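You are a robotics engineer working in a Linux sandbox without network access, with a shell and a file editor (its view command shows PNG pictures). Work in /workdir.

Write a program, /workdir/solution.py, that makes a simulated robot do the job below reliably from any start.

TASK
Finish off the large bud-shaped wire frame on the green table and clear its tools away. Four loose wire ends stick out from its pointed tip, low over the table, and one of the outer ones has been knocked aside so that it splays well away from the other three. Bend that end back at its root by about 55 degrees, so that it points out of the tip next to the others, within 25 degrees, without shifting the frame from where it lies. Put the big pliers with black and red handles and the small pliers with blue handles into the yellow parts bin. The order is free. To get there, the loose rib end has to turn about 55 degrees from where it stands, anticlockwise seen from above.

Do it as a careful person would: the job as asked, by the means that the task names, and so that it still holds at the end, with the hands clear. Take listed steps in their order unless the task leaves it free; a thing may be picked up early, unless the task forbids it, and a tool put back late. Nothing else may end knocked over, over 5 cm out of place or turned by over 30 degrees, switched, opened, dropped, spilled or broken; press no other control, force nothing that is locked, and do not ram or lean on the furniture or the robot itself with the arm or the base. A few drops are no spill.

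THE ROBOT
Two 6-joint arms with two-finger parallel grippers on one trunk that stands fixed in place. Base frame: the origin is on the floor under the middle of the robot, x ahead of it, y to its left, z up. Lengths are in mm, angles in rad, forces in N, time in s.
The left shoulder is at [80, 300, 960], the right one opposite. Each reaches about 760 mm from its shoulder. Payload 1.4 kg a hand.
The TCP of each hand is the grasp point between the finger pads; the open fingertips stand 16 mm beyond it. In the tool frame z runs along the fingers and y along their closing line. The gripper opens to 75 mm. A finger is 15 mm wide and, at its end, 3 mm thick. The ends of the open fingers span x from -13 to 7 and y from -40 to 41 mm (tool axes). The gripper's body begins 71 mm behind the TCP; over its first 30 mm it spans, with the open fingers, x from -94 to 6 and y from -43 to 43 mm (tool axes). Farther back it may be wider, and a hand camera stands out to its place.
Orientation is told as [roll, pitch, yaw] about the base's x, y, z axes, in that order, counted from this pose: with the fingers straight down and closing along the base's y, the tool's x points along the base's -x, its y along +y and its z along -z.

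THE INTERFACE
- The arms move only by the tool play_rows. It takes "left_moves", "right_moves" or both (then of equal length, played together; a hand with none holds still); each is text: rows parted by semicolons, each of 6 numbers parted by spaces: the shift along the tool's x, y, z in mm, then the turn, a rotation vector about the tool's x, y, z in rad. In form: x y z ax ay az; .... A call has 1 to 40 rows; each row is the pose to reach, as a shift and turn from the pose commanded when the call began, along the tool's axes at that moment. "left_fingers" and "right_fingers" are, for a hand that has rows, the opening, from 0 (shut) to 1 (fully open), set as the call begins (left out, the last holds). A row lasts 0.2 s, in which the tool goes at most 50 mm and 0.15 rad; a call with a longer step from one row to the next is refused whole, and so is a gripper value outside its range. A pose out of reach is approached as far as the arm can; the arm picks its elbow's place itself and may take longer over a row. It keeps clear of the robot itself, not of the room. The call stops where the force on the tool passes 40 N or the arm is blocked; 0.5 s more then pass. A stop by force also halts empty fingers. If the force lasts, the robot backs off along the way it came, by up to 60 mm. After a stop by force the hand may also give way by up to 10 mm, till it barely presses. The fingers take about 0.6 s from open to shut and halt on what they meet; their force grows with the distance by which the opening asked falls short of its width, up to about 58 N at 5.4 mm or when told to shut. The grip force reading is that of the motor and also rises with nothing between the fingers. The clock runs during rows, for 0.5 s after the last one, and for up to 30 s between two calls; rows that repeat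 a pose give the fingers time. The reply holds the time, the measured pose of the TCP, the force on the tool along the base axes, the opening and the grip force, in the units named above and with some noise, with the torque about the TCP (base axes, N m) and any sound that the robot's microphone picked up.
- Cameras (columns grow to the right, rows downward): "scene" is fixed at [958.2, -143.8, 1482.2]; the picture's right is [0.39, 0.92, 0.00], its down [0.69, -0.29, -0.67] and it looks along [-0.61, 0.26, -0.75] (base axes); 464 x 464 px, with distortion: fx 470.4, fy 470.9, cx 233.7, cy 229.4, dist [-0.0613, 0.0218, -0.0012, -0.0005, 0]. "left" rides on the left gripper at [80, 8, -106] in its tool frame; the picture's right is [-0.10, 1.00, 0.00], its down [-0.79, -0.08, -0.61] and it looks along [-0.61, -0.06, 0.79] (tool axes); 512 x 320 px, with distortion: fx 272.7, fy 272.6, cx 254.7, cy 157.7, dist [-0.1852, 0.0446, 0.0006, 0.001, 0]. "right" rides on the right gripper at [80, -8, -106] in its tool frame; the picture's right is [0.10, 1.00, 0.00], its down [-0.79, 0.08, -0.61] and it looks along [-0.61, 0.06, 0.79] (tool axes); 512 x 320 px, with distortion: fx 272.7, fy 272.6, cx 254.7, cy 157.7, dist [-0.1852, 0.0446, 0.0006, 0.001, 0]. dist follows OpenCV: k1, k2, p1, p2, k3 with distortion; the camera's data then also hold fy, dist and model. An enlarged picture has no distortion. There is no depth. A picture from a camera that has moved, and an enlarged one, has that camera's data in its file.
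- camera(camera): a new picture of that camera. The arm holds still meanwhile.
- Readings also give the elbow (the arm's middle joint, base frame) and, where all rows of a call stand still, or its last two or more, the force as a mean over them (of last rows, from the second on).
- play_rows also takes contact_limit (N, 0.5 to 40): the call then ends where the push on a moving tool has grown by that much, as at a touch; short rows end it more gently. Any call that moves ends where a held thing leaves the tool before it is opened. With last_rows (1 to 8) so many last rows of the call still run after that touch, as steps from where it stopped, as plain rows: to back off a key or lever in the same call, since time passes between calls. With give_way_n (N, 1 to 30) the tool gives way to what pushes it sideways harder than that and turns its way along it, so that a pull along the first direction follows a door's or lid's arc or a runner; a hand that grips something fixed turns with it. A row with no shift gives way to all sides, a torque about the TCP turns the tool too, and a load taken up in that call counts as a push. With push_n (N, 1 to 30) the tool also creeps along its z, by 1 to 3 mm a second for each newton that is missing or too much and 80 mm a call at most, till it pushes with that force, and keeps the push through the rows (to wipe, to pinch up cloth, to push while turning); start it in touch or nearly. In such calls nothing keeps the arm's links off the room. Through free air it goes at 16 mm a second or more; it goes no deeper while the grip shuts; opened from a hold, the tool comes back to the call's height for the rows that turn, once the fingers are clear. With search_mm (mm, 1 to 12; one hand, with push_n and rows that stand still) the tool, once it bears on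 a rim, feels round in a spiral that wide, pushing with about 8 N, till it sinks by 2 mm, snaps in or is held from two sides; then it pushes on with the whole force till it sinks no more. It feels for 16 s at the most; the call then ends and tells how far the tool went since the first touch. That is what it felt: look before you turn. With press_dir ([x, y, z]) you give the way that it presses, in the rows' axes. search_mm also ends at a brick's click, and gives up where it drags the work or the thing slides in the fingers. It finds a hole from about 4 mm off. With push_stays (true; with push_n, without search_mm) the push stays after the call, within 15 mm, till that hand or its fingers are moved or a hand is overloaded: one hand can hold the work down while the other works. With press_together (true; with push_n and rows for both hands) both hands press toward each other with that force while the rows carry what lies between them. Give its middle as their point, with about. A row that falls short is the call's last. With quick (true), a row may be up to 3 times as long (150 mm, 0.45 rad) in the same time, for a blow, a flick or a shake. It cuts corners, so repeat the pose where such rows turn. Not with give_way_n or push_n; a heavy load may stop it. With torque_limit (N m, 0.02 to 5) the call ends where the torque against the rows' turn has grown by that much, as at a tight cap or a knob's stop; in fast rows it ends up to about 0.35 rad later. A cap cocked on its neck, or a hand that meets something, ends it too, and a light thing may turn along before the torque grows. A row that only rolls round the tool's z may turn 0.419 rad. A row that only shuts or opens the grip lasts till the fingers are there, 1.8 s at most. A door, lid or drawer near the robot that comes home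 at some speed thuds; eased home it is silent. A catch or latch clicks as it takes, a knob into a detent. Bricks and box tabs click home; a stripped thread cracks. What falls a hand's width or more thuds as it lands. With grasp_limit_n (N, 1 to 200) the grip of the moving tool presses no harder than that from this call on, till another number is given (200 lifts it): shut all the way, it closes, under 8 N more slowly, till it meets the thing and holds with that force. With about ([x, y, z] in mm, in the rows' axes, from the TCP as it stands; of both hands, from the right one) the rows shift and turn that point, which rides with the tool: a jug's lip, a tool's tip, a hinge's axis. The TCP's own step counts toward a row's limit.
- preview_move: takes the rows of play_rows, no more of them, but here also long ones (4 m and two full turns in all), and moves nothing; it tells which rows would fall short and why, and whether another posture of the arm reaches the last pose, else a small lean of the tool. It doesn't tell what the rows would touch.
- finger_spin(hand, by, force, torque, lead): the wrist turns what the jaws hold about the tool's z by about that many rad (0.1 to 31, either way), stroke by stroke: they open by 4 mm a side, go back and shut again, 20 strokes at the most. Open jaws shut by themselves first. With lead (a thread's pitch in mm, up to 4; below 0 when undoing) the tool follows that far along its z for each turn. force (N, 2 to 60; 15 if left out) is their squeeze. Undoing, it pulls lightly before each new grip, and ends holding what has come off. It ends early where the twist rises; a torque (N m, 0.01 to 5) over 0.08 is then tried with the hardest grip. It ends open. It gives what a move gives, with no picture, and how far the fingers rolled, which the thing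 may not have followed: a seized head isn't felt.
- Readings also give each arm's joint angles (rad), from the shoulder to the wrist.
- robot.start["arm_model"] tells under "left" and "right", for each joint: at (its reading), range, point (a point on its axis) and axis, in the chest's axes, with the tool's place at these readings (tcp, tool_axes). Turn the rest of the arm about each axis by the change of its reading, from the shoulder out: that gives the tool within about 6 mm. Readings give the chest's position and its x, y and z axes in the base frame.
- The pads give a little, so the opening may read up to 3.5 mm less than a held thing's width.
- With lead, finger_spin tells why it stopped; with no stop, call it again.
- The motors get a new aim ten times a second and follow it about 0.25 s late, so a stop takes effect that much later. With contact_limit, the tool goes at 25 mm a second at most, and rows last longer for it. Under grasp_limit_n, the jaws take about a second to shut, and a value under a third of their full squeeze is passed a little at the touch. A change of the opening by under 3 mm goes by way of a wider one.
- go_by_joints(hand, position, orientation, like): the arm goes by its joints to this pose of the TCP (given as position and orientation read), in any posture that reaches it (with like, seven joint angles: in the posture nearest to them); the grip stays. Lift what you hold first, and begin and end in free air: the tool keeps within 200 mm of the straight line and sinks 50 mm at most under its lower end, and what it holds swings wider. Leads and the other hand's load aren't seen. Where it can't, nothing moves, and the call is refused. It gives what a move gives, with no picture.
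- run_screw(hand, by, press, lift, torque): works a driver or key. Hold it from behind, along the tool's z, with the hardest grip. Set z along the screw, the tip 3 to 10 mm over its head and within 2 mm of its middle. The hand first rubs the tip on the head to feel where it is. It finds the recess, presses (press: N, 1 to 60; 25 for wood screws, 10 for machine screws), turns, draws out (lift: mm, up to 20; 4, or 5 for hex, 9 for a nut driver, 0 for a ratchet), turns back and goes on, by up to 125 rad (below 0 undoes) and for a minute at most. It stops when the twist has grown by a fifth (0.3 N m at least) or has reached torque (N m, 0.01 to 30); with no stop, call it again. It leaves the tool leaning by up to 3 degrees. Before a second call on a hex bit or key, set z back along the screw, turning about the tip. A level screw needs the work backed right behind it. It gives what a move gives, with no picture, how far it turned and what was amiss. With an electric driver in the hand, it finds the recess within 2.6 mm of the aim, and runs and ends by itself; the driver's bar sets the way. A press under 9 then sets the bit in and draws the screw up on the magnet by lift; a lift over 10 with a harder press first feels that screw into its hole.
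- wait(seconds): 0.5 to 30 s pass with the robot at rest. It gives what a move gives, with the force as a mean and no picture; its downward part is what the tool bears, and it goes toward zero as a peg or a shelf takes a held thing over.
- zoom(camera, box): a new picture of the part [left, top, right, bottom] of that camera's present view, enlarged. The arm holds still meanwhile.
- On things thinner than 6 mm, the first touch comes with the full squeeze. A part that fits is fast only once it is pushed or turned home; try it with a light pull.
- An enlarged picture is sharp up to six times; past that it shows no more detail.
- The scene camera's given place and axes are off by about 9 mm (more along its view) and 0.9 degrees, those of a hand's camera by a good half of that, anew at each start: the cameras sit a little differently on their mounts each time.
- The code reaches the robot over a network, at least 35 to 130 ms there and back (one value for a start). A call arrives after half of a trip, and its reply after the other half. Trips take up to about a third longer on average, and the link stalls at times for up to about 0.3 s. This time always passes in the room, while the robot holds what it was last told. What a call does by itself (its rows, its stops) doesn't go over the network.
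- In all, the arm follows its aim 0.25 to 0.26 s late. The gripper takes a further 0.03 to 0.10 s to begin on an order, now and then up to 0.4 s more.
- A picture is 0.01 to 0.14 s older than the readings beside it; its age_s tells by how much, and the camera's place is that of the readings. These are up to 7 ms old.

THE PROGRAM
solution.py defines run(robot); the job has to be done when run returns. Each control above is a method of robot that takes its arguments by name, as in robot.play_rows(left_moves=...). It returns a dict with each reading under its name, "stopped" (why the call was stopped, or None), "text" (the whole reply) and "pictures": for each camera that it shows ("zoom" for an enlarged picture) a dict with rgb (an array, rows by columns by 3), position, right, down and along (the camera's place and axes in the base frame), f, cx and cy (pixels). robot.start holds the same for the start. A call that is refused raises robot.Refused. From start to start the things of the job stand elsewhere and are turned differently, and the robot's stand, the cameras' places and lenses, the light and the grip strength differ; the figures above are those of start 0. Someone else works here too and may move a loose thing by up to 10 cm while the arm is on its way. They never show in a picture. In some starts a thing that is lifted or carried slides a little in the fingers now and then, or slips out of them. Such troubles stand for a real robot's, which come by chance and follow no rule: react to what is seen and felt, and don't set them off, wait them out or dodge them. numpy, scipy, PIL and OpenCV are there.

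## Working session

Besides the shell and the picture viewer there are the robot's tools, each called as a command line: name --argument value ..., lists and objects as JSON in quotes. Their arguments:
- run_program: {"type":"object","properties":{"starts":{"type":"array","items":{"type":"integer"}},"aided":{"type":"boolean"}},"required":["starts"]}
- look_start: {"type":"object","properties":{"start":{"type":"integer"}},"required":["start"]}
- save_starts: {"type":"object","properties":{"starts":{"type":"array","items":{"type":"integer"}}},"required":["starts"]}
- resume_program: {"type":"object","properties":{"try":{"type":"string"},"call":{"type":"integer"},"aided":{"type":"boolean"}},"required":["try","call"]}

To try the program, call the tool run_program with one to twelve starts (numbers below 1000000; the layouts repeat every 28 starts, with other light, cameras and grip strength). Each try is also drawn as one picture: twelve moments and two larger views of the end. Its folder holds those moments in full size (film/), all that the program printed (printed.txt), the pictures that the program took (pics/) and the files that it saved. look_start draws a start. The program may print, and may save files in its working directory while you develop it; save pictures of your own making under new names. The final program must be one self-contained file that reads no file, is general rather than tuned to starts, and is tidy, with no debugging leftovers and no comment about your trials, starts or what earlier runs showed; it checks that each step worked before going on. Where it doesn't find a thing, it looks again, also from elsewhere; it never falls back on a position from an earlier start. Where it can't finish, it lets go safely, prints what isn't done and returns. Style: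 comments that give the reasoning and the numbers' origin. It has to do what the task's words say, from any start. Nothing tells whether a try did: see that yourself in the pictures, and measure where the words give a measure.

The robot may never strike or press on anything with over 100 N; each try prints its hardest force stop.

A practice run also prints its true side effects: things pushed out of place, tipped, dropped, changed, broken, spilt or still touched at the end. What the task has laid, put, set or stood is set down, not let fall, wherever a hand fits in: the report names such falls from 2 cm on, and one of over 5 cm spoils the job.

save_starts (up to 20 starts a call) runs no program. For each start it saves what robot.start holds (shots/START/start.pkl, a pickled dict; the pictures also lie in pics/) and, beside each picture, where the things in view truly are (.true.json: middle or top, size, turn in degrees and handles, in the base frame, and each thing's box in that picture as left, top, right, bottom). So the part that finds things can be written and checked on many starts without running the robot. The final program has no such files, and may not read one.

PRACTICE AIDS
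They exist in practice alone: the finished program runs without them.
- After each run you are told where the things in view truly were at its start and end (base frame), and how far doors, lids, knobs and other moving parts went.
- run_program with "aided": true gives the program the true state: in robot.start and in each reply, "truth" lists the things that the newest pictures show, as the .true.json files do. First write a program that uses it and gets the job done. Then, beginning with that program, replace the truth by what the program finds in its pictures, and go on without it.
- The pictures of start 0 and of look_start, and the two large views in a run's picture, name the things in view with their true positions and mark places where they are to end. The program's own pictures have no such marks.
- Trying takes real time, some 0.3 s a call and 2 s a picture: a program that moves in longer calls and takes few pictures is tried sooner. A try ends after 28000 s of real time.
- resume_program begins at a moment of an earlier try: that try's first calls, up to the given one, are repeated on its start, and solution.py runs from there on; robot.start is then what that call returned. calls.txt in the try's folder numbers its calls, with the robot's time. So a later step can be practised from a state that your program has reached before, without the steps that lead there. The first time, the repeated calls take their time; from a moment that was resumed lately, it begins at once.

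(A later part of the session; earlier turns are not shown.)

View /workdir/viz/a.png

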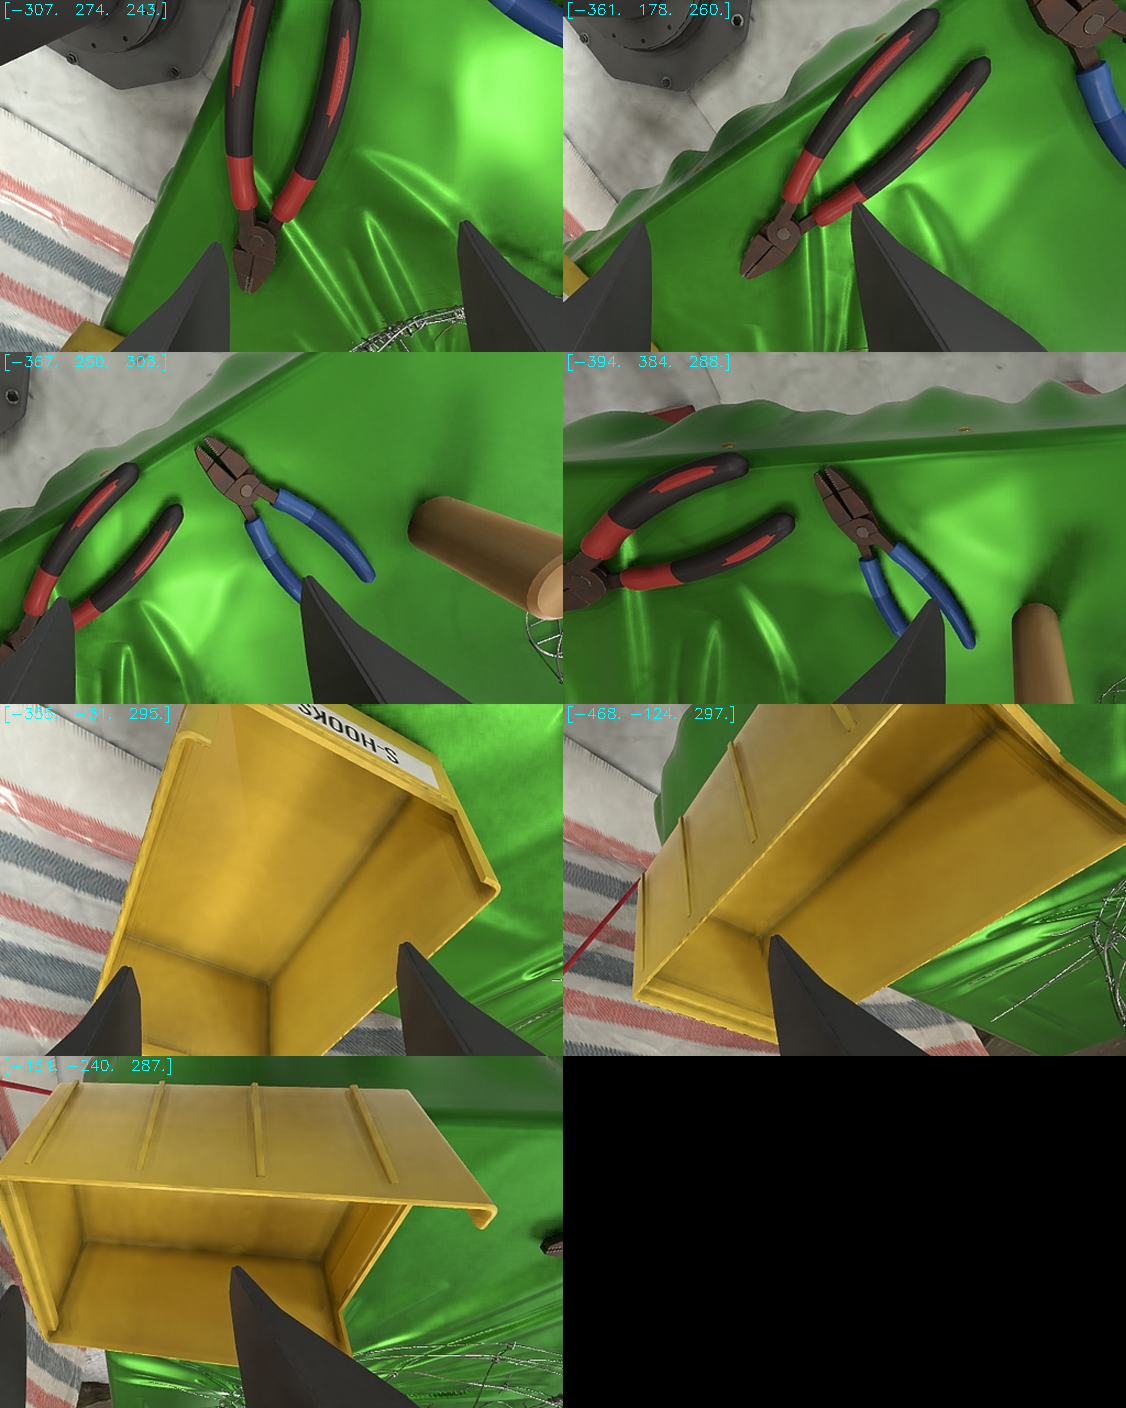

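```bash
cd /workdir; ls dev dev/src; wc -l dev/src/*.py; cat dev/build.sh; cat dev/src/a_base.py dev/src/b_model.py dev/src/c_frame.py
```

```text
dev:
P1.npy
P2.npy
P3.npy
P4.npy
P5.npy
Pall.npy
build.sh
cands.pkl
e1.py
e2.py
e3.py
errfit.py
fake.py
h_bend_old.py
handshape.py
lib0.py
lines.pkl
load.py
mont.py
montage.py
reach.py
rec1.py
rec10.py
rec11.py
rec12.py
rec13.py
rec2.py
rec3.py
rec4.py
rec5.py
rec6.py
rec7.py
rec8.py
rec9.py
src
t.py
t_bend.py
t_bend2.py
t_bend3.py
t_bend4.py
t_bend5.py
t_bin.py
t_ctl.py
t_f.py
t_f2.py
t_fb.py
t_fb2.py
t_fg.py
t_fg2.py
t_fr.py
t_fr2.py
t_fr3.py
t_fr4.py
t_kin.py
t_lay.py
t_lim.py
t_log.py
t_o.py
t_ov.py
t_pin.py
t_plan.py
t_pt.py
t_scene.py
t_sh.py
t_tab.py
t_v.py
tab.py
tab2.py
tab3.py
tips1.py
v1.py
votes.npz
wm.py
x1.py
x2.py
x3.py
x4.py
x5.py
x6.py
x7.py
x8.py
x9.py
xlib.py

dev/src:
a_base.py
b_model.py
c_frame.py
d_arm.py
e_room.py
f_move.py
g_see.py
h_bend.py
  154 dev/src/a_base.py
   63 dev/src/b_model.py
  118 dev/src/c_frame.py
  138 dev/src/d_arm.py
   62 dev/src/e_room.py
  188 dev/src/f_move.py
  180 dev/src/g_see.py
  217 dev/src/h_bend.py
 1120 total
#!/bin/bash
cd /workdir/dev; cat src/*.py $1 > ../solution.py; python3 -m py_compile ../solution.py && wc -l ../solution.py
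import cv2
import numpy as np
from scipy import ndimage
from scipy.linalg import block_diag
from scipy.optimize import least_squares, minimize
from scipy.sparse.csgraph import dijkstra
from scipy.spatial import ConvexHull, cKDTree
from scipy.spatial.transform import Rotation

TABLE = 720.0  # height of the table's top; lengths are in mm, in the base frame
X, Y, Z = np.eye(3)
DICE = np.random.default_rng(0)


class Trouble(Exception):
    """A step that could not be done."""


# ---------------------------------------------------------------- geometry

def rot(vector):
    matrices = Rotation.from_rotvec(np.reshape(vector, (-1, 3))).as_matrix()
    return matrices.reshape(*np.shape(vector), 3)


def rotvec(matrix):
    return Rotation.from_matrix(matrix.reshape(-1, 3, 3)).as_rotvec().reshape(matrix.shape[:-1])


def turn(axis, angle):
    return rot(np.multiply.outer(angle, axis))


def unit(v):
    return v / np.linalg.norm(v, axis=-1, keepdims=True)


def dot(a, b):
    return (a * b).sum(-1)


def pose(place, axes=np.eye(3)):
    """4 x 4 poses from places and axes; either may be an array of many."""
    place, axes = np.asarray(place, float), np.asarray(axes, float)
    T = np.zeros(np.broadcast_shapes(place.shape[:-1], axes.shape[:-2]) + (4, 4))
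    T[..., :3, :3], T[..., :3, 3], T[..., 3, 3] = axes, place, 1
    return T


def lying(x, y, yaw, z=TABLE):
    return pose(np.stack(np.broadcast_arrays(x, y, z), -1), turn(Z, yaw))


def heading(T):
    return np.arctan2(T[..., 1, 0], T[..., 0, 0])


def carry(T, points):
    """Points given in the axes of T, in the base frame."""
    return points @ np.swapaxes(T[..., :3, :3], -1, -2) + T[..., None, :3, 3]


def nudged(T, twist):
    """T turned about its own origin by twist[:3] and shifted by twist[3:] (base axes)."""
    return pose(T[..., :3, 3] + twist[..., 3:], rot(twist[..., :3]) @ T[..., :3, :3])


def twist_between(A, B):
    """The twist that nudges A onto B."""
    spin = rotvec(B[..., :3, :3] @ np.swapaxes(A[..., :3, :3], -1, -2))
    return np.concatenate([spin, B[..., :3, 3] - A[..., :3, 3]], -1)


def along_line(corners, step):
    """Evenly spaced points on a polyline."""
    corners = np.asarray(corners, float)
    length = np.r_[0, np.cumsum(np.linalg.norm(np.diff(corners, axis=0), axis=1))]
    at = np.linspace(0, length[-1], int(np.ceil(length[-1] / step)) + 1)
    return np.stack([np.interp(at, length, column) for column in corners.T], 1)


def grid(*axes):
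    return np.stack(np.meshgrid(*axes, indexing="ij"), -1).reshape(-1, len(axes))


def search(cost, low, high, count=3000, rounds=6):
    """The cheapest row between low and high, and its cost: random trials, then ever smaller
    changes to the best ones. cost takes many rows at once."""
    low, high = np.array([low, high], float)
    trials = DICE.uniform(low, high, (count, len(low)))
    for k in range(rounds + 1):
        costs = cost(trials)
        order = np.argsort(costs)[:20]
        kept = trials[order]
        changes = DICE.normal(0, 0.08 * 0.7 ** k, (15, *kept.shape)) * (high - low)
        trials = np.clip(np.vstack([kept, *(kept + changes)]), low, high)
    return kept[0], costs[order[0]]


# ---------------------------------------------------------------- pictures

class View:
    """A picture as a pinhole camera; pose has the axes right, down and along."""

    def __init__(self, picture):
        self.rgb, self.f = picture["rgb"], picture["f"]
        self.centre = np.array([picture["cx"], picture["cy"]])
        axes = np.array([picture[k] for k in ("right", "down", "along")], float).T
        self.pose = pose(picture["position"], rot(rotvec(axes)))
        self.valid = np.ones(self.rgb.shape[:2], bool)
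        if "dist" in picture:
            self.straighten(picture)

    def straighten(self, picture):
        """Take the lens' distortion out. Half as many pixels again keep thin wires sharp,
        and a canvas a fifth wider keeps the edges, which move outwards."""
        def matrix(fx, fy):
            return np.array([[fx, 0, self.centre[0]], [0, fy, self.centre[1]], [0, 0, 1]])
        lens = matrix(self.f, picture["fy"])
        size = (np.array(self.rgb.shape[1::-1]) * 1.8).astype(int)
        self.f, self.centre = 1.5 * self.f, size / 2
        maps = cv2.initUndistortRectifyMap(lens, np.asarray(picture["dist"], float), None,
                                           matrix(self.f, self.f), size, cv2.CV_32FC1)
        self.valid = cv2.remap(self.valid.astype(np.uint8), *maps, cv2.INTER_NEAREST) > 0
        self.rgb = cv2.remap(self.rgb, *maps, cv2.INTER_CUBIC, borderMode=cv2.BORDER_REPLICATE)

    def project(self, points, camera=None):
        """Pixels and depths of points, for the view's own pose or a trial one."""
        camera = self.pose if camera is None else camera
        local = (points - camera[:3, 3]) @ camera[:3, :3]
        depth = local[..., 2]
        return local[..., :2] * (self.f / np.maximum(depth, 1))[..., None] + self.centre, depth

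    def rays(self, pixels):
        """Directions through pixels, in the camera's axes, with a depth of 1."""
        flat = (np.asarray(pixels, float) - self.centre) / self.f
        return np.concatenate([flat, np.ones(flat.shape[:-1] + (1,))], -1)

    def on_plane(self, pixels, z):
        rays = self.rays(pixels) @ self.pose[:3, :3].T
        return self.pose[:3, 3] + rays * (z - self.pose[2, 3]) / np.minimum(rays[..., 2:], -1e-3)


def sample(image, pixels):
    """Values of an image at pixels, 0 outside it."""
    return ndimage.map_coordinates(image, np.moveaxis(pixels, -1, 0)[::-1], np.float32, order=1)


def disc(size):
    return cv2.getStructuringElement(cv2.MORPH_ELLIPSE, (size, size))


def blur(image, sigma):
    return cv2.GaussianBlur(image.astype(np.float32), (0, 0), sigma)
RIBS = """
-206,6,185 -197,-30,162 -187,-44,150 -178,-60,141 -173,-69,131 -168,-74,124 -163,-78,118
-153,-86,111 -136,-97,102 -119,-104,93 -64,-127,57; -67,-99,31 -81,-89,33 -106,-65,37 -131,-42,43
-153,-18,51 -183,17,65 -191,31,72 -198,62,83 -201,72,90 -205,88,106; -13,-138,26 -57,-117,40
-105,-86,55 -126,-70,62 -159,-39,74 -167,-29,80 -181,-13,92 -193,3,101 -198,19,109 -206,54,129;
-184,23,68 -172,43,50 -158,62,34 -148,73,25 -131,87,13 -115,95,3; -106,121,6 -121,120,14
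-150,121,37 -161,120,48 -169,116,56 -181,105,66 -190,90,74 -200,58,94 -206,40,116; -10,-131,20
-34,-103,19 -64,-72,14 -92,-37,13 -118,-6,17 -126,5,20 -148,43,25 -157,63,30 -161,73,33 -170,98,48
-172,118,60; -156,84,207 -129,84,208 -100,86,212 -62,84,211 -31,84,214 -15,81,212 4,77,212
29,74,216 49,73,215 66,70,213 101,70,209 124,65,206 143,62,202; -174,-105,181 -172,-108,179
-164,-113,170 -147,-121,151 -126,-134,128 -110,-142,114 -96,-144,103 -40,-151,64 -13,-154,42;
53,180,0 53,139,2 52,105,1; -190,119,96 -181,121,101 -161,127,121 -144,132,133 -134,135,139
-122,138,143; -126,143,137 -149,137,118 -162,134,105 -175,130,88; -92,149,140 -80,150,139
-60,150,141 -48,146,143 -19,141,153 1,136,158 22,131,157 44,129,159 58,130,158 82,130,154
96,129,153 102,128,153 130,122,150 169,110,148; -126,116,173 -108,115,176 -82,117,183 -68,116,184
-40,111,183 -14,112,186 -2,112,185 26,110,179 56,112,178 78,111,175 99,109,173 121,108,172
153,101,166; -53,121,176 -60,112,185 -72,95,197 -78,80,214 -83,65,225 -94,40,239; -17,-185,150
-6,-187,150 28,-190,143 41,-190,142 57,-186,136 68,-180,129 80,-172,123; -108,139,149 -88,138,152
-72,137,159 -56,133,165 -42,129,168 -25,125,170 3,125,169 32,120,169 46,118,170 76,112,174;
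-97,107,1 -99,119,5 -103,128,10 -108,140,18 -111,159,27 -111,165,32; -160,-87,125 -155,-98,132
-146,-118,142 -134,-135,151 -125,-145,159; 90,-129,48 115,-116,60 151,-96,71 168,-82,87 177,-74,92
184,-65,100; -148,72,222 -111,68,222 -81,68,227 -44,67,226 -20,66,227 -3,66,225 19,64,223 61,62,224
78,59,222 121,48,222 138,44,217; 45,-154,34 74,-151,51 98,-146,64 146,-128,96 158,-123,106;
-125,-80,70 -107,-124,99 -94,-145,114 -87,-152,118 -78,-159,120 -56,-170,123 -47,-173,126;
-146,99,191 -116,98,197 -101,96,197 -90,95,199 -64,92,208 -49,91,209 -14,85,205 8,88,204 55,89,195
90,92,194 106,90,190 125,85,190 138,80,192 155,70,193; -141,152,62 -137,153,64 -122,159,73
-104,166,88 -92,168,101 -80,166,115; -170,-98,233 -156,-116,213 -140,-136,181 -128,-144,166
-119,-148,157 -98,-149,136 -75,-153,112 -52,-155,90; -192,-17,224 -177,10,226 -167,26,227
-156,47,229; -191,115,103 -182,113,116 -162,115,143 -146,117,162 -139,116,169; -48,149,141
-18,151,139 0,151,139 68,143,137 110,138,134; -118,27,8 -123,27,13 -142,21,26 -151,13,37 -159,4,45
-161,-7,53 -161,-28,66 -160,-48,82 -161,-52,87; -74,132,2 -62,138,1 -39,146,2 -20,150,2 -2,152,2
80,144,2 103,140,2; -169,-43,248 -171,-25,243 -168,-5,238 -159,14,236 -143,42,236; 88,-142,54
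83,-137,45 81,-133,40 81,-129,37 84,-117,28; -30,-185,190 1,-189,203 11,-190,205 28,-191,204
50,-191,197 72,-186,188 91,-177,179 109,-167,164 128,-157,141; -31,-168,94 -47,-158,82 -53,-153,78
-57,-145,75; 75,180,17 78,180,20 90,177,42 100,171,64 107,168,79 114,162,92; -30,168,117
-14,165,121 0,166,121 14,166,120 43,164,113 65,161,117 96,155,116 110,153,117 118,151,118;
-165,136,67 -121,163,43 -112,169,36; -61,-80,17 -63,-87,22 -65,-97,28 -63,-116,44; 54,159,114
56,149,127 70,130,150 71,122,158 70,115,170; -100,-110,273 -98,-124,263 -94,-141,251 -91,-151,240
-87,-162,224 -77,-171,202 -64,-178,180 -52,-181,159 -44,-179,141; 47,-141,23 61,-130,26 72,-121,26;
-32,136,152 -31,129,163 -32,111,183 -33,100,193 -36,77,210 -37,69,219 -41,60,227 -51,46,238;
-36,-183,192 -47,-169,228 -47,-165,239 -47,-157,252 -49,-153,257 -58,-130,277 -59,-121,284;
-14,-170,78 -12,-169,76 -4,-168,58 1,-167,52; 45,-180,101 51,-177,97 68,-164,78 82,-154,68
88,-147,63; -7,-175,104 -13,-180,124 -20,-184,144 -29,-185,170; 160,137,104 161,140,100 156,147,83
145,156,55 138,163,38; -114,51,234 -104,49,235 -79,45,241 -52,45,243 -33,42,241 -20,42,241
-3,42,243 12,43,243 24,42,240 41,38,237 75,37,238 101,30,234 116,27,234; 29,174,97 64,170,99
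115,162,98 134,156,101 144,151,101 154,145,98; 85,-170,136 98,-173,160 104,-172,169 108,-170,179
112,-164,191 115,-149,209 122,-138,225; 97,-103,29 121,-85,35; 38,-162,49 55,-168,76 65,-170,92
74,-169,109; -205,24,133 -206,19,137 -202,-3,158 -199,-23,178 -195,-43,204; 28,174,102 28,167,111
28,162,115 28,156,122 26,145,134 27,133,152 25,124,166 21,113,175 18,101,188 16,92,195; 38,-181,99
40,-184,106 45,-186,125 56,-187,160 60,-188,180 63,-188,192 66,-186,204 69,-182,216 69,-177,227
70,-163,248 67,-150,261 64,-138,270 63,-129,276; 102,70,203 101,56,215 96,35,231 96,25,236
97,20,240; 81,-161,75 101,-159,95 116,-158,115 127,-155,125; 14,84,205 13,81,209 4,59,226 -2,42,237
-7,25,254; -19,-170,91 -29,-175,108 -38,-177,127; -59,-102,292 -61,-70,287 -63,-37,281; 3,-187,210
4,-187,219 4,-184,229 4,-179,239 4,-173,247 -1,-153,273 -5,-126,288; -44,-164,247 -34,-167,246
-8,-179,233 6,-183,227 24,-185,225 42,-185,224 61,-182,224 75,-176,223 105,-160,213 123,-150,202;
118,93,168 126,81,187 128,67,201 127,51,214 121,27,230; -74,43,243 -66,40,243 -32,31,251 -1,21,254
18,17,256 32,12,260; -21,175,104 13,170,103 43,164,105; 60,79,198 60,66,214 58,53,227 54,39,235
51,19,245 52,9,252; -74,-132,268 -45,-140,274 -8,-146,275; 153,95,170 143,72,189 142,61,198
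140,48,212 139,41,218; 118,-58,256 118,-40,255 115,-19,255 111,-6,254 108,3,252; 154,21,221
160,10,220 168,-3,217 179,-23,205 183,-31,203; 159,-61,232 153,-52,234 134,-13,242 126,0,244
118,11,241; 27,-150,273 52,-148,269 65,-144,266 86,-133,263 100,-123,256; 134,-65,246 135,-47,246
133,-33,248 130,-22,250 122,-9,252 110,4,250
"""


def wire_points(lines, step=2.5):
    """Points along wires, and the wires' directions there."""
    points = [along_line(line, step) for line in lines]
    return np.vstack(points), np.vstack([unit(np.gradient(p, axis=0)) for p in points])


NEAT_ENDS = [[(7, -166, 39), (6, -188, 38), (1, -225, 34), (1, -263, 30)],
             [(19, -163, 44), (22, -187, 48), (33, -230, 54), (39, -272, 60)],
             [(34, -162, 40), (42, -178, 42), (54, -211, 41), (68, -241, 39)]]
ROOT = np.array([-6.0, -155.0, 36.0])
SPLAYED_END = np.array([ROOT, (-21, -158, 43), (-46, -170, 56), (-72, -176, 68)])
HINGE, DROOP = unit(np.array([[0.45, -0.11, 0.89], [-0.3, 0.92, 0.27]]))
RIB_LINES = [[[float(n) for n in corner.split(",")] for corner in line.split()]
             for line in RIBS.split(";")]
WIRE, WIRE_WAY = wire_points(RIB_LINES + NEAT_ENDS)


def end_corners(shapes):
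    """The splayed end in the frame's axes. A shape is its turn about the root, its droop at
    the first kink and its curl at the second."""
    shapes = np.asarray(shapes, float)
    corners = np.tile(SPLAYED_END, shapes.shape[:-1] + (1, 1))
    for k, axis in (2, HINGE), (1, DROOP), (0, HINGE):
        spin = np.swapaxes(turn(axis, shapes[..., k]), -1, -2)
        corners[..., k:, :] = SPLAYED_END[k] + (corners[..., k:, :] - SPLAYED_END[k]) @ spin
    return corners


class Wires:
    """The thin grey lines that a view shows against the green cloth."""

    def __init__(self, view, distance):
        self.view = view
        width = max(2.0, 2.0 * view.f / distance)  # the wire is about 2 mm thick
        image = blur(view.rgb, max(0.6, width / 4))
        around = disc(int(2 * width + 2) | 1)
        red, blue = ((image[..., k] + 4) / (image[..., 1] + 4) for k in (0, 2))
        # A wire is greyer than the cloth beside it. So is a highlight on a crease, but that
        # only adds white light, whereas a wire also takes green light away.
        grey = (red + blue) / 2
        cloth = cv2.morphologyEx(grey, cv2.MORPH_OPEN, around)
        greyer = (grey - cloth) / np.maximum(1 - cloth, 0.15)
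        light = (image / 255) ** 2.2
        green = np.maximum(light[..., 1] - (light[..., 0] + light[..., 2]) / 2, 0)
        filled = cv2.morphologyEx(green, cv2.MORPH_CLOSE, around)
        hiding = (filled - green) / (filled + 0.002) * np.clip((0.97 - light[..., 1]) / 0.2, 0, 1)
        self.on_cloth = view.valid & (blur(image[..., 1] - image[..., 0], 3) > 12)
        for share in (red, blue):
            self.on_cloth &= cv2.morphologyEx(share, cv2.MORPH_OPEN, around) < 0.88
        self.strength = np.clip(np.minimum(greyer, hiding), 0, 1) * self.on_cloth
        self.trace(max(1.2, width / 3))

    def trace(self, sigma):
        """For every pixel, the nearest point on a wire's middle line and the normal there."""
        level = np.sqrt(self.strength).astype(np.float32)
        smooth, xx, yy, xy = (ndimage.gaussian_filter(level, sigma, order=order)
                              for order in ((0, 0), (0, 2), (2, 0), (1, 1)))
        sharpness = (np.hypot((xx - yy) / 2, xy) - (xx + yy) / 2) * sigma ** 2
        angle = np.arctan2(-2 * xy, yy - xx) / 2
        normal = np.dstack([np.cos(angle), np.sin(angle)])
        pixel = np.dstack(np.indices(level.shape, np.float32)[::-1])
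        ahead, behind = (cv2.remap(smooth, pixel + s * normal, None, cv2.INTER_LINEAR)
                         for s in (1, -1))
        crest = (sharpness > 0.04) & (smooth >= ahead) & (smooth >= behind)
        offset = np.clip((ahead - behind) / (2 * (2 * smooth - ahead - behind) + 1e-6), -0.5, 0.5)
        self.gap, nearest = ndimage.distance_transform_edt(~crest, return_indices=True)
        self.crest = (pixel + offset[..., None] * normal)[tuple(nearest)]
        self.normal = normal[tuple(nearest)]

    def contrast(self, sigma):
        """Positive on wires, and zero on average, so that a thicket scores nothing."""
        level = np.clip(2.5 * self.strength, 0, 1)
        return blur(level, sigma) - blur(level, 3 * sigma + 2)

    def match(self, points, ways, camera, slack):
        """Pair model points with seen wires. A seen wire and the camera span a plane; returns
        which points lie over the cloth, how well each fits (0 to 1, for a slack in mm), the
        planes' normals and the points' distances from them."""
        pixels, depth = self.view.project(points, camera)
        rounded = np.round(pixels).astype(int)
        inside = np.clip(rounded, 0, np.array(self.gap.shape[::-1]) - 1)
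        at = inside[:, 1], inside[:, 0]
        seen = (inside == rounded).all(1) & self.on_cloth[at] & (depth > 30)
        across = self.normal[at]
        level = dot(across, self.view.rays(self.crest[at])[:, :2])
        normal = unit(np.c_[across, -level]) @ camera[:3, :3].T
        miss = dot(points - camera[:3, 3], normal)
        apart = np.maximum(np.abs(miss), (self.gap[at] - 0.7) * depth / self.view.f)
        fit = seen * np.exp(-(apart / slack) ** 2 / 2 - (dot(normal, ways) / 0.15) ** 2 / 2)
        return seen, fit, normal, miss

    def align(self, points, ways, camera):
        """Move the camera till the model lies on the seen wires (iterated closest points).
        Returns the share that fits, the camera, and the information on the camera's twist."""
        # Ten points along a wire count as one measurement, as their errors go together.
        damping = np.diag([0.05 ** -2] * 3 + [12.0 ** -2] * 3)
        for slack in [4] * 4 + [2.5] * 5 + [1.5] * 4 + [1] * 4:
            seen, fit, normal, miss = self.match(points, ways, camera, slack)
            lever = np.c_[np.cross(points - camera[:3, 3], normal), normal]
            information = lever.T @ (lever * fit[:, None]) / 10
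            camera = nudged(camera, np.linalg.solve(information + damping,
                                                    lever.T @ (fit * miss) / 10))
        return fit.sum() / (seen.sum() + 100), camera, information

    def slide(self, points, camera, reach, contrast):
        """The camera, panned by up to reach (rad) to where the points meet most wire."""
        span = int(reach * self.view.f)
        padded = np.pad(contrast, 2 * span)
        pixels = np.round(self.view.project(points, camera)[0]).astype(int) + span
        total = np.zeros((2 * span + 1, 2 * span + 1), np.float32)
        for u, v in pixels[((pixels >= 0) & (pixels + 2 * span < padded.shape[::-1])).all(1)]:
            total += padded[v:v + 2 * span + 1, u:u + 2 * span + 1]
        shift = np.array(np.unravel_index(total.argmax(), total.shape)[::-1]) - span
        middle = np.median(pixels, 0) - span
        pan = np.cross(*unit(self.view.rays([middle + shift, middle])))
        return nudged(camera, np.r_[camera[:3, :3] @ pan, 0, 0, 0])
```

```bash
cd /workdir; cat dev/src/d_arm.py dev/src/e_room.py dev/src/f_move.py
```

```text
# ---------------------------------------------------------------- the arms' build

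# Read off robot.start["arm_model"]: a turning base, three joints in the arm's upright plane,
# a joint that leans the hand out of that plane, and a roll.
UPPER_ARM, FOREARM, WRIST_LINK, SHOULDER_OUT, ELBOW_CRANK = 264.0, 252.3, 73.9, 20.0, 0.240
HUB = np.array([-43.7, 0.0, -166.5])  # where the last two axes meet, in the tool's axes
LOWEST = np.array([-2.58, -1.53, 0.45, -1.53, -1.53, -2.05])  # the elbow stays short of straight
HIGHEST = np.array([3.01, 2.05, 3.05, 1.53, 1.53, 2.05])
OPEN = 75.0


def joints_for(base, T):
    """Joint angles that give the poses T; out of reach, the elbow is straight."""
    R = T[..., :3, :3]
    hub = T[..., :3, 3] + R @ HUB - base
    swing = np.arctan2(hub[..., 1], hub[..., 0])
    local = turn(Z, -swing) @ R
    pitch = np.arctan2(local[..., 0, 2], local[..., 2, 2]) % (2 * np.pi)
    local = turn(Y, -pitch) @ local
    lean = np.arcsin(np.clip(local[..., 1, 2], -1, 1))
    roll = np.arctan2(-local[..., 0, 1], local[..., 0, 0])
    out = np.hypot(hub[..., 0], hub[..., 1]) - SHOULDER_OUT - WRIST_LINK * np.sin(pitch)
    up = hub[..., 2] - WRIST_LINK * np.cos(pitch)
    fold = np.arccos(np.clip((out ** 2 + up ** 2 - UPPER_ARM ** 2 - FOREARM ** 2)
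                             / (2 * UPPER_ARM * FOREARM), -1, 1))
    shoulder = np.arctan2(out, up) - np.arctan2(FOREARM * np.sin(fold),
                                                UPPER_ARM + FOREARM * np.cos(fold))
    elbow = fold + ELBOW_CRANK
    return np.stack([swing, shoulder, elbow, pitch - shoulder - elbow, lean, roll], -1)


def chain(base, q):
    """For joint angles: the tool's pose, a point on each joint's axis, and the axes."""
    swing, shoulder, elbow, wrist, lean, roll = np.moveaxis(q, -1, 0)
    plane = turn(Z, swing)
    out, side = plane[..., 0], plane[..., 1]
    points = [base + 0 * out, base + SHOULDER_OUT * out]
    for length, slope in ((UPPER_ARM, shoulder), (FOREARM, shoulder + elbow - ELBOW_CRANK),
                          (WRIST_LINK, shoulder + elbow + wrist)):
        link = plane @ turn(Y, slope)
        points.append(points[-1] + length * link[..., 2])
    R = link @ turn(X, -lean) @ turn(Z, roll)
    axes = [plane[..., 2], side, side, side, link[..., 0], R[..., 2]]
    return pose(points[-1] - R @ HUB, R), np.stack(points + points[-1:], -2), np.stack(axes, -2)


def joint_room(q):
    """How far the tightest joint is from its limit."""
    return np.minimum(q - LOWEST, HIGHEST - q).min(-1)


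def hand_balls():
    """The shut hand as balls in the tool's axes, measured in pictures of it: x, y, z, radius, and
    the share of the opening by which the ball moves along y. A finger is a flat pad that tapers
    from its root (x -92 to 6, 24 mm thick, at z -45) to its tip."""
    edges = [[(6, 2, 16), (6, 2, -45)], [(-12, 2, 16), (-50, 2, -25), (-92, 2, -45)],
             [(-3, 3, 16), (-8, 12, -15), (-12, 24, -45)], [(6, 24, -50), (-92, 24, -50)],
             [(-25, 14, -25), (-60, 18, -42)]]
    finger = np.vstack([along_line(edge, 11) for edge in edges])
    body = grid(np.linspace(-84, -4, 6), np.linspace(-33, 33, 5), [-68, -82])
    motor, bracket = [(-44, 0, -105), (-44, 0, -130)], grid(np.linspace(-10, 70, 7), [0], [-120])
    parts = [(finger, 1, 0.5), (finger * [1, -1, 1], 1, -0.5), (body, 11, 0), (motor, 33, 0),
             (bracket, 10, 0), (grid([88], [-16, 0, 16], [-116]), 17, 0)]
    return np.array([[*point, radius, share] for points, radius, share in parts
                     for point in points])


HAND = hand_balls()


def arm_balls(base, q):
    """The wrist's motors and the two long links as balls, in the base frame."""
    _, points, axes = chain(base, q)
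    shoulder, elbow, wrist, hub = (points[..., k, :] for k in (1, 2, 3, 4))
    balls = [(hub - s * axes[..., 4, :], 36) for s in (0, 25)]
    balls += [(wrist + s * axes[..., 3, :], 38) for s in (-15, 15)] + [((hub + wrist) / 2, 42)]
    balls += [(wrist + s * (elbow - wrist), 45) for s in (0.2, 0.4, 0.6, 0.8, 1)]
    balls += [((shoulder + elbow) / 2, 50)]
    return np.stack([centre for centre, _ in balls], -2), np.array([r for _, r in balls])


class Misreading:
    """How a hand's true pose differs from the read one, learnt from views of the frame.

    Most of it acts as fixed offsets of the six joints (about 0.035 rad, for the 2 to 6 degrees
    that the hand is off by), of the arm's base (12 mm, as the scene camera placed the frame) and
    of the camera on its mount. The rest changes smoothly with posture. Both are one Gaussian
    process, whose value is the twist from the read pose to the true one."""

    SPREAD = np.array([0.035] * 6 + [12, 12, 5] + [0.008] * 3 + [1.5] * 3)
    REST = np.array([0.007] * 3 + [2.5] * 3)

    def __init__(self, base):
        self.base = base
        self.poses, self.twists, self.noises = np.zeros((0, 4, 4)), np.zeros(0), []

    def levers(self, T):
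        _, points, axes = chain(self.base, joints_for(self.base, T))
        J = np.zeros((len(T), 15, 6))
        J[:, :6] = np.concatenate([axes, np.cross(axes, T[:, None, :3, 3] - points)], -1)
        J[:, 6:9, 3:] = np.eye(3)
        J[:, 9:12, :3] = J[:, 12:, 3:] = np.swapaxes(T[:, :3, :3], 1, 2)
        return (np.swapaxes(J, 1, 2) * self.SPREAD).reshape(-1, 15)

    def covariance(self, A, B):
        apart = (A[:, None, :3] - B[None, :, :3]) / [1, 1, 1, 150]
        alike = np.exp(-(apart ** 2).sum((2, 3)) / 2)
        return self.levers(A) @ self.levers(B).T + np.kron(alike, np.diag(self.REST ** 2))

    def learn(self, read, true, noise):
        self.poses = np.r_[self.poses, read[None]]
        self.twists = np.r_[self.twists, twist_between(read, true)]
        self.noises.append(noise)
        self.inverse = np.linalg.inv(self.covariance(self.poses, self.poses)
                                     + block_diag(*self.noises))

    def twist(self, T):
        if not self.noises:
            return np.zeros(T.shape[:-2] + (6,))
        weights = self.inverse @ self.twists
        twists = self.covariance(T.reshape(-1, 4, 4), self.poses) @ weights
        return twists.reshape(T.shape[:-2] + (6,))

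    def doubt(self, T):
        """The standard deviations of the twist at one pose."""
        left = self.covariance(T[None], T[None])
        if self.noises:
            shared = self.covariance(T[None], self.poses)
            left = left - shared @ self.inverse @ shared.T
        return np.sqrt(np.diag(left))

    def true(self, read):
        return nudged(read, self.twist(read))

    def read(self, true):
        return nudged(true, -self.twist(nudged(true, -self.twist(true))))


# ---------------------------------------------------------------- what is in the way

FIELD_CORNER, FIELD_STEP = np.array([-300.0, -354.0, 0.0]), 6.0
BIN_HALF = np.array([75.0, 117.5])
BIN_HEIGHT, BIN_FRONT, BIN_FLOOR = 125.0, 72.0, TABLE + 4
BIN_WALLS = [((71.5, 0, 0), (3.5, 117.5, BIN_HEIGHT)), ((0, 114, 0), (75, 3.5, BIN_HEIGHT)),
             ((0, -114, 0), (75, 3.5, BIN_FRONT))]


def box_distance(points, middle, half):
    beyond = np.abs(points - middle) - half
    return np.linalg.norm(np.maximum(beyond, 0), axis=-1) + np.minimum(beyond.max(-1), 0)


def inside_of(T, points):
    """Points of the base frame in the axes of T."""
    return (points - T[:3, 3]) @ T[:3, :3]


def frame_field():
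    """Distances from the frame's hull and its three neat ends, on a grid 80 mm wider than it."""
    faces = ConvexHull(np.vstack(RIB_LINES)).equations.astype(np.float32)
    ends = cKDTree(wire_points(NEAT_ENDS)[0])
    layers = []
    for x in range(101):
        points = FIELD_CORNER + FIELD_STEP * grid([x], range(106), range(65))
        hull = (points.astype(np.float32) @ faces[:, :3].T + faces[:, 3]).max(1)
        layers.append(np.minimum(hull, ends.query(points)[0] - 1).reshape(106, 65))
    return np.array(layers, np.float32)


class Room:
    """The things on the table, as far as they have been found."""

    def __init__(self):
        self.frame = self.bin = self.end = None
        self.posts, self.arms = [], []
        self.field = frame_field()

    def frame_distance(self, points):
        cells = (inside_of(self.frame, points) - FIELD_CORNER) / FIELD_STEP
        return ndimage.map_coordinates(self.field, np.moveaxis(cells, -1, 0), order=1,
                                       mode="nearest")

    def bin_distance(self, points):
        if self.bin is None:
            return np.full(points.shape[:-1], np.inf)
        local = inside_of(self.bin, points)
        local[..., 0] = np.abs(local[..., 0])
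        return np.min([box_distance(local, *wall) for wall in BIN_WALLS], 0)

    def distance(self, points):
        """Distance from all that stands on the table."""
        distance = np.minimum(self.frame_distance(points), self.bin_distance(points))
        if self.end is not None:
            wire = cKDTree(carry(self.frame, along_line(end_corners(self.end), 3)))
            distance = np.minimum(distance, wire.query(points, distance_upper_bound=150)[0] - 1)
        for middle, half in self.posts:
            distance = np.minimum(distance, box_distance(points, middle, half))
        return distance


# ---------------------------------------------------------------- moving an arm

JOINT_SWAY = np.array([450, 500, 350, 220, 200, 150])  # mm that the hand moves for 1 rad of each


def steps_between(A, B, step):
    """Poses after A straight up to B, at most step mm apart; 1 rad counts as 400 mm."""
    twist = twist_between(A, B)
    count = int(np.linalg.norm(twist * np.repeat([400, 1], 3)) / step) + 1
    return list(nudged(A, np.linspace(0, twist, count + 1)[1:]))


def joint_line(a, b, step):
    """Joint angles after a up to b, about step mm apart."""
    count = int(np.linalg.norm((b - a) * JOINT_SWAY) / step) + 1
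    return np.linspace(a, b, count + 1)[1:]


def joint_way(ends, free):
    """Corners of a free way between two postures, or None. Two trees grow from the ends towards
    random postures till they meet (RRT-Connect); then the way's corners are cut."""
    def advance(a, b):
        line = joint_line(a, b, 12)
        return line[:np.argmin(np.r_[free(line), False])]

    def grow(tree, target):
        branch = min(tree, key=lambda way: dot(*[(way[-1] - target) * JOINT_SWAY] * 2))
        line = advance(branch[-1], target)
        tree += [branch + [q] for q in line[::-4]]
        return branch + list(line[-1:])

    trees, target = ([[ends[0]]], [[ends[1]]]), ends[1]
    for k in range(500):
        first = grow(trees[k % 2], target)
        second = grow(trees[1 - k % 2], first[-1])
        if np.allclose(first[-1], second[-1]):
            way = second + first[-2::-1] if k % 2 else first + second[-2::-1]
            way = np.vstack([way[0], *(joint_line(a, b, 30) for a, b in zip(way, way[1:]))])
            corners = [0]
            while corners[-1] < len(way) - 1:
                at = corners[-1]
                corners.append(next((far for far in range(len(way) - 1, at + 1, -1)
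                                     if free(joint_line(way[at], way[far], 12)).all()), at + 1))
            return way[corners]
        around = trees[1 - k % 2][DICE.integers(len(trees[1 - k % 2]))][-1]
        target = np.clip(around + DICE.normal(0, 110, 6) / JOINT_SWAY, LOWEST, HIGHEST)
    return None


class Arm:
    """One arm with its hand and camera. Poses are true ones unless they are called read."""

    def __init__(self, robot, name, room):
        self.robot, self.name, self.room = robot, name, room
        room.arms.append(self)
        self.side = 1 if name == "left" else -1
        self.base = np.array([60, 300 * self.side, 0]) + np.array(robot.start["chest position"])
        self.misreading = Misreading(self.base)
        self.reply = robot.start
        self.opening = OPEN
        self.load = np.zeros((0, 5))
        self.fingers = np.eye(4)  # the fingers' true place, in the tool axes that the camera has
        self.lead = np.zeros(6)  # by how much each joint's command is ahead of it

    def reading(self, name):
        return np.array(self.reply[f"{self.name}_{name}"], float)

    @property
    def read_pose(self):
        axes = Rotation.from_euler("xyz", self.reading("orientation")).as_matrix()
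        return pose(self.reading("position"), axes * [-1, 1, -1])

    @property
    def pose(self):
        return self.true(self.read_pose)

    def true(self, read):
        return self.misreading.true(read) @ self.fingers

    def read(self, true):
        return self.misreading.read(true @ np.linalg.inv(self.fingers))

    def reach(self, T):
        return joint_room(joints_for(self.base, self.read(T)))

    def balls(self, T, opening=None):
        """Centres (base frame) and radii of balls that stand for hand, load and arm."""
        hand = np.vstack([HAND, self.load])
        spread = np.multiply.outer(self.opening if opening is None else opening, hand[:, 4:] * Y)
        centres, radii = arm_balls(self.base, joints_for(self.base, T))
        return (np.concatenate([carry(T, hand[:, :3] + spread), centres], -2),
                np.r_[hand[:, 3], radii])

    def gaps(self, T, opening):
        """How far each ball is from the room and from the other arm, which is made of a few
        big balls: its own big ones, and 75 mm round its fingers and its camera."""
        centres, radii = self.balls(T, opening)
        gaps = np.minimum(self.room.distance(centres), centres[..., 2] - TABLE)
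        for other in set(self.room.arms) - {self}:
            hand = carry(other.pose, np.array([(-30, 0, -30), (-45, 0, -100), (55, 0, -110)]))
            links = arm_balls(other.base, joints_for(other.base, other.pose))[0]
            near = cKDTree(np.r_[hand, links]).query(centres, distance_upper_bound=250)[0]
            gaps = np.minimum(gaps, near - 75)
        return gaps - radii, radii

    def clearance(self, T, opening=None):
        return self.gaps(T, opening)[0].min(-1)

    def roominess(self, T, opening=None):
        """Like clearance, but the fingertips, whose place is best known, may come twice as near."""
        gaps, radii = self.gaps(T, opening)
        return (gaps * np.where(radii < 2, 2, 1)).min(-1)

    def play(self, read_poses, **options):
        """Go through read poses; returns why the arm stopped early, if it did.

        Friction makes a joint trail its command by a fixed angle, so one that turns back stands
        still for twice that. The commands lead by as much. Measured in free air: 3 to 7 mrad,
        and at the shoulder 25 mrad for each metre of reach."""
        q = joints_for(self.base, np.r_[self.read_pose[None], read_poses])
        band = np.array([3, 0, 7, 5, 6, 5]) / 1000
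        band[1] = 0.025e-3 * np.linalg.norm((read_poses[-1, :3, 3] - self.base)[:2])
        leads = [self.lead]
        for step in np.diff(q, axis=0):
            leads.append(np.clip(leads[-1] + band * step / 0.002, -band, band))
        commands = list(chain(self.base, q[:1] + leads[0])[0])
        for command in chain(self.base, q + leads)[0][1:]:
            commands += steps_between(commands[-1], command, 45)
        commands = np.array(commands)
        if "opening" in options:
            self.opening = options.pop("opening")
            options[f"{self.name}_fingers"] = self.opening / OPEN
        # In 20 rows the tool turns by less than a half turn, so rotation vectors stay smooth.
        for first in range(0, len(commands) - 1, 20):
            rows = np.linalg.inv(commands[first]) @ commands[first + 1:first + 21]
            text = "; ".join(" ".join(f"{n:.4f}" for n in row)
                             for row in np.c_[rows[:, :3, 3], rotvec(rows[:, :3, :3])])
            self.reply = self.robot.play_rows(**{f"{self.name}_moves": text}, **options)
            if self.reply["stopped"]:
                self.lead = np.zeros(6)
                return self.reply["stopped"]
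        ahead = q[-1] + leads[-1] - joints_for(self.base, self.read_pose)
        self.lead = np.clip(ahead, -band, band)
        return None

    def glide(self, *goals, step=20.0, **options):
        """Straight through the goals, with no regard to the room, and a last row at rest."""
        rows = [self.read_pose]
        for goal in self.read(np.array(goals)):
            rows += steps_between(rows[-1], goal, step)
        return self.play(np.array(rows[1:] + rows[-1:]), **options)

    def settle(self, goal, within=2.0):
        """Repeat the remaining step till the TCP is there."""
        for _ in range(4):
            if np.linalg.norm((self.pose - goal)[:3, 3]) < within or self.glide(goal, step=5):
                return

    def grip(self, opening, **options):
        return self.play(np.array([self.read_pose] * 3), opening=opening, **options)

    def way_to(self, goal, margin):
        """A way that keeps the margin, or else most of it; close to its ends it need only be as
        clear as they are."""
        ends = np.array([self.pose, goal])
        clear = self.clearance(ends)

        def free(q):
            poses = self.true(chain(self.base, q)[0])
            gone = np.linalg.norm(poses[:, None, :3, 3] - ends[:, :3, 3], axis=-1)
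            needed = np.minimum(margin, (clear - 0.2 * np.abs(clear) - 2 + 0.12 * gone).min(1))
            return self.clearance(poses) > needed

        for margin in margin, 0.6 * margin:
            way = joint_way(joints_for(self.base, self.read(ends)), free)
            if way is not None:
                return way
        raise Trouble(f"the {self.name} arm finds no free way")

    def go(self, goal, margin=30.0, step=20.0, **options):
        """By a free way, resting at its corners, which the trailing arm would cut otherwise."""
        way = self.way_to(goal, margin)
        q = np.vstack([np.r_[joint_line(a, b, step), [b]] for a, b in zip(way, way[1:])])
        stopped = self.play(chain(self.base, q)[0], **options)
        if stopped:
            raise Trouble(f"the {self.name} arm was stopped on its way: {stopped}")
```

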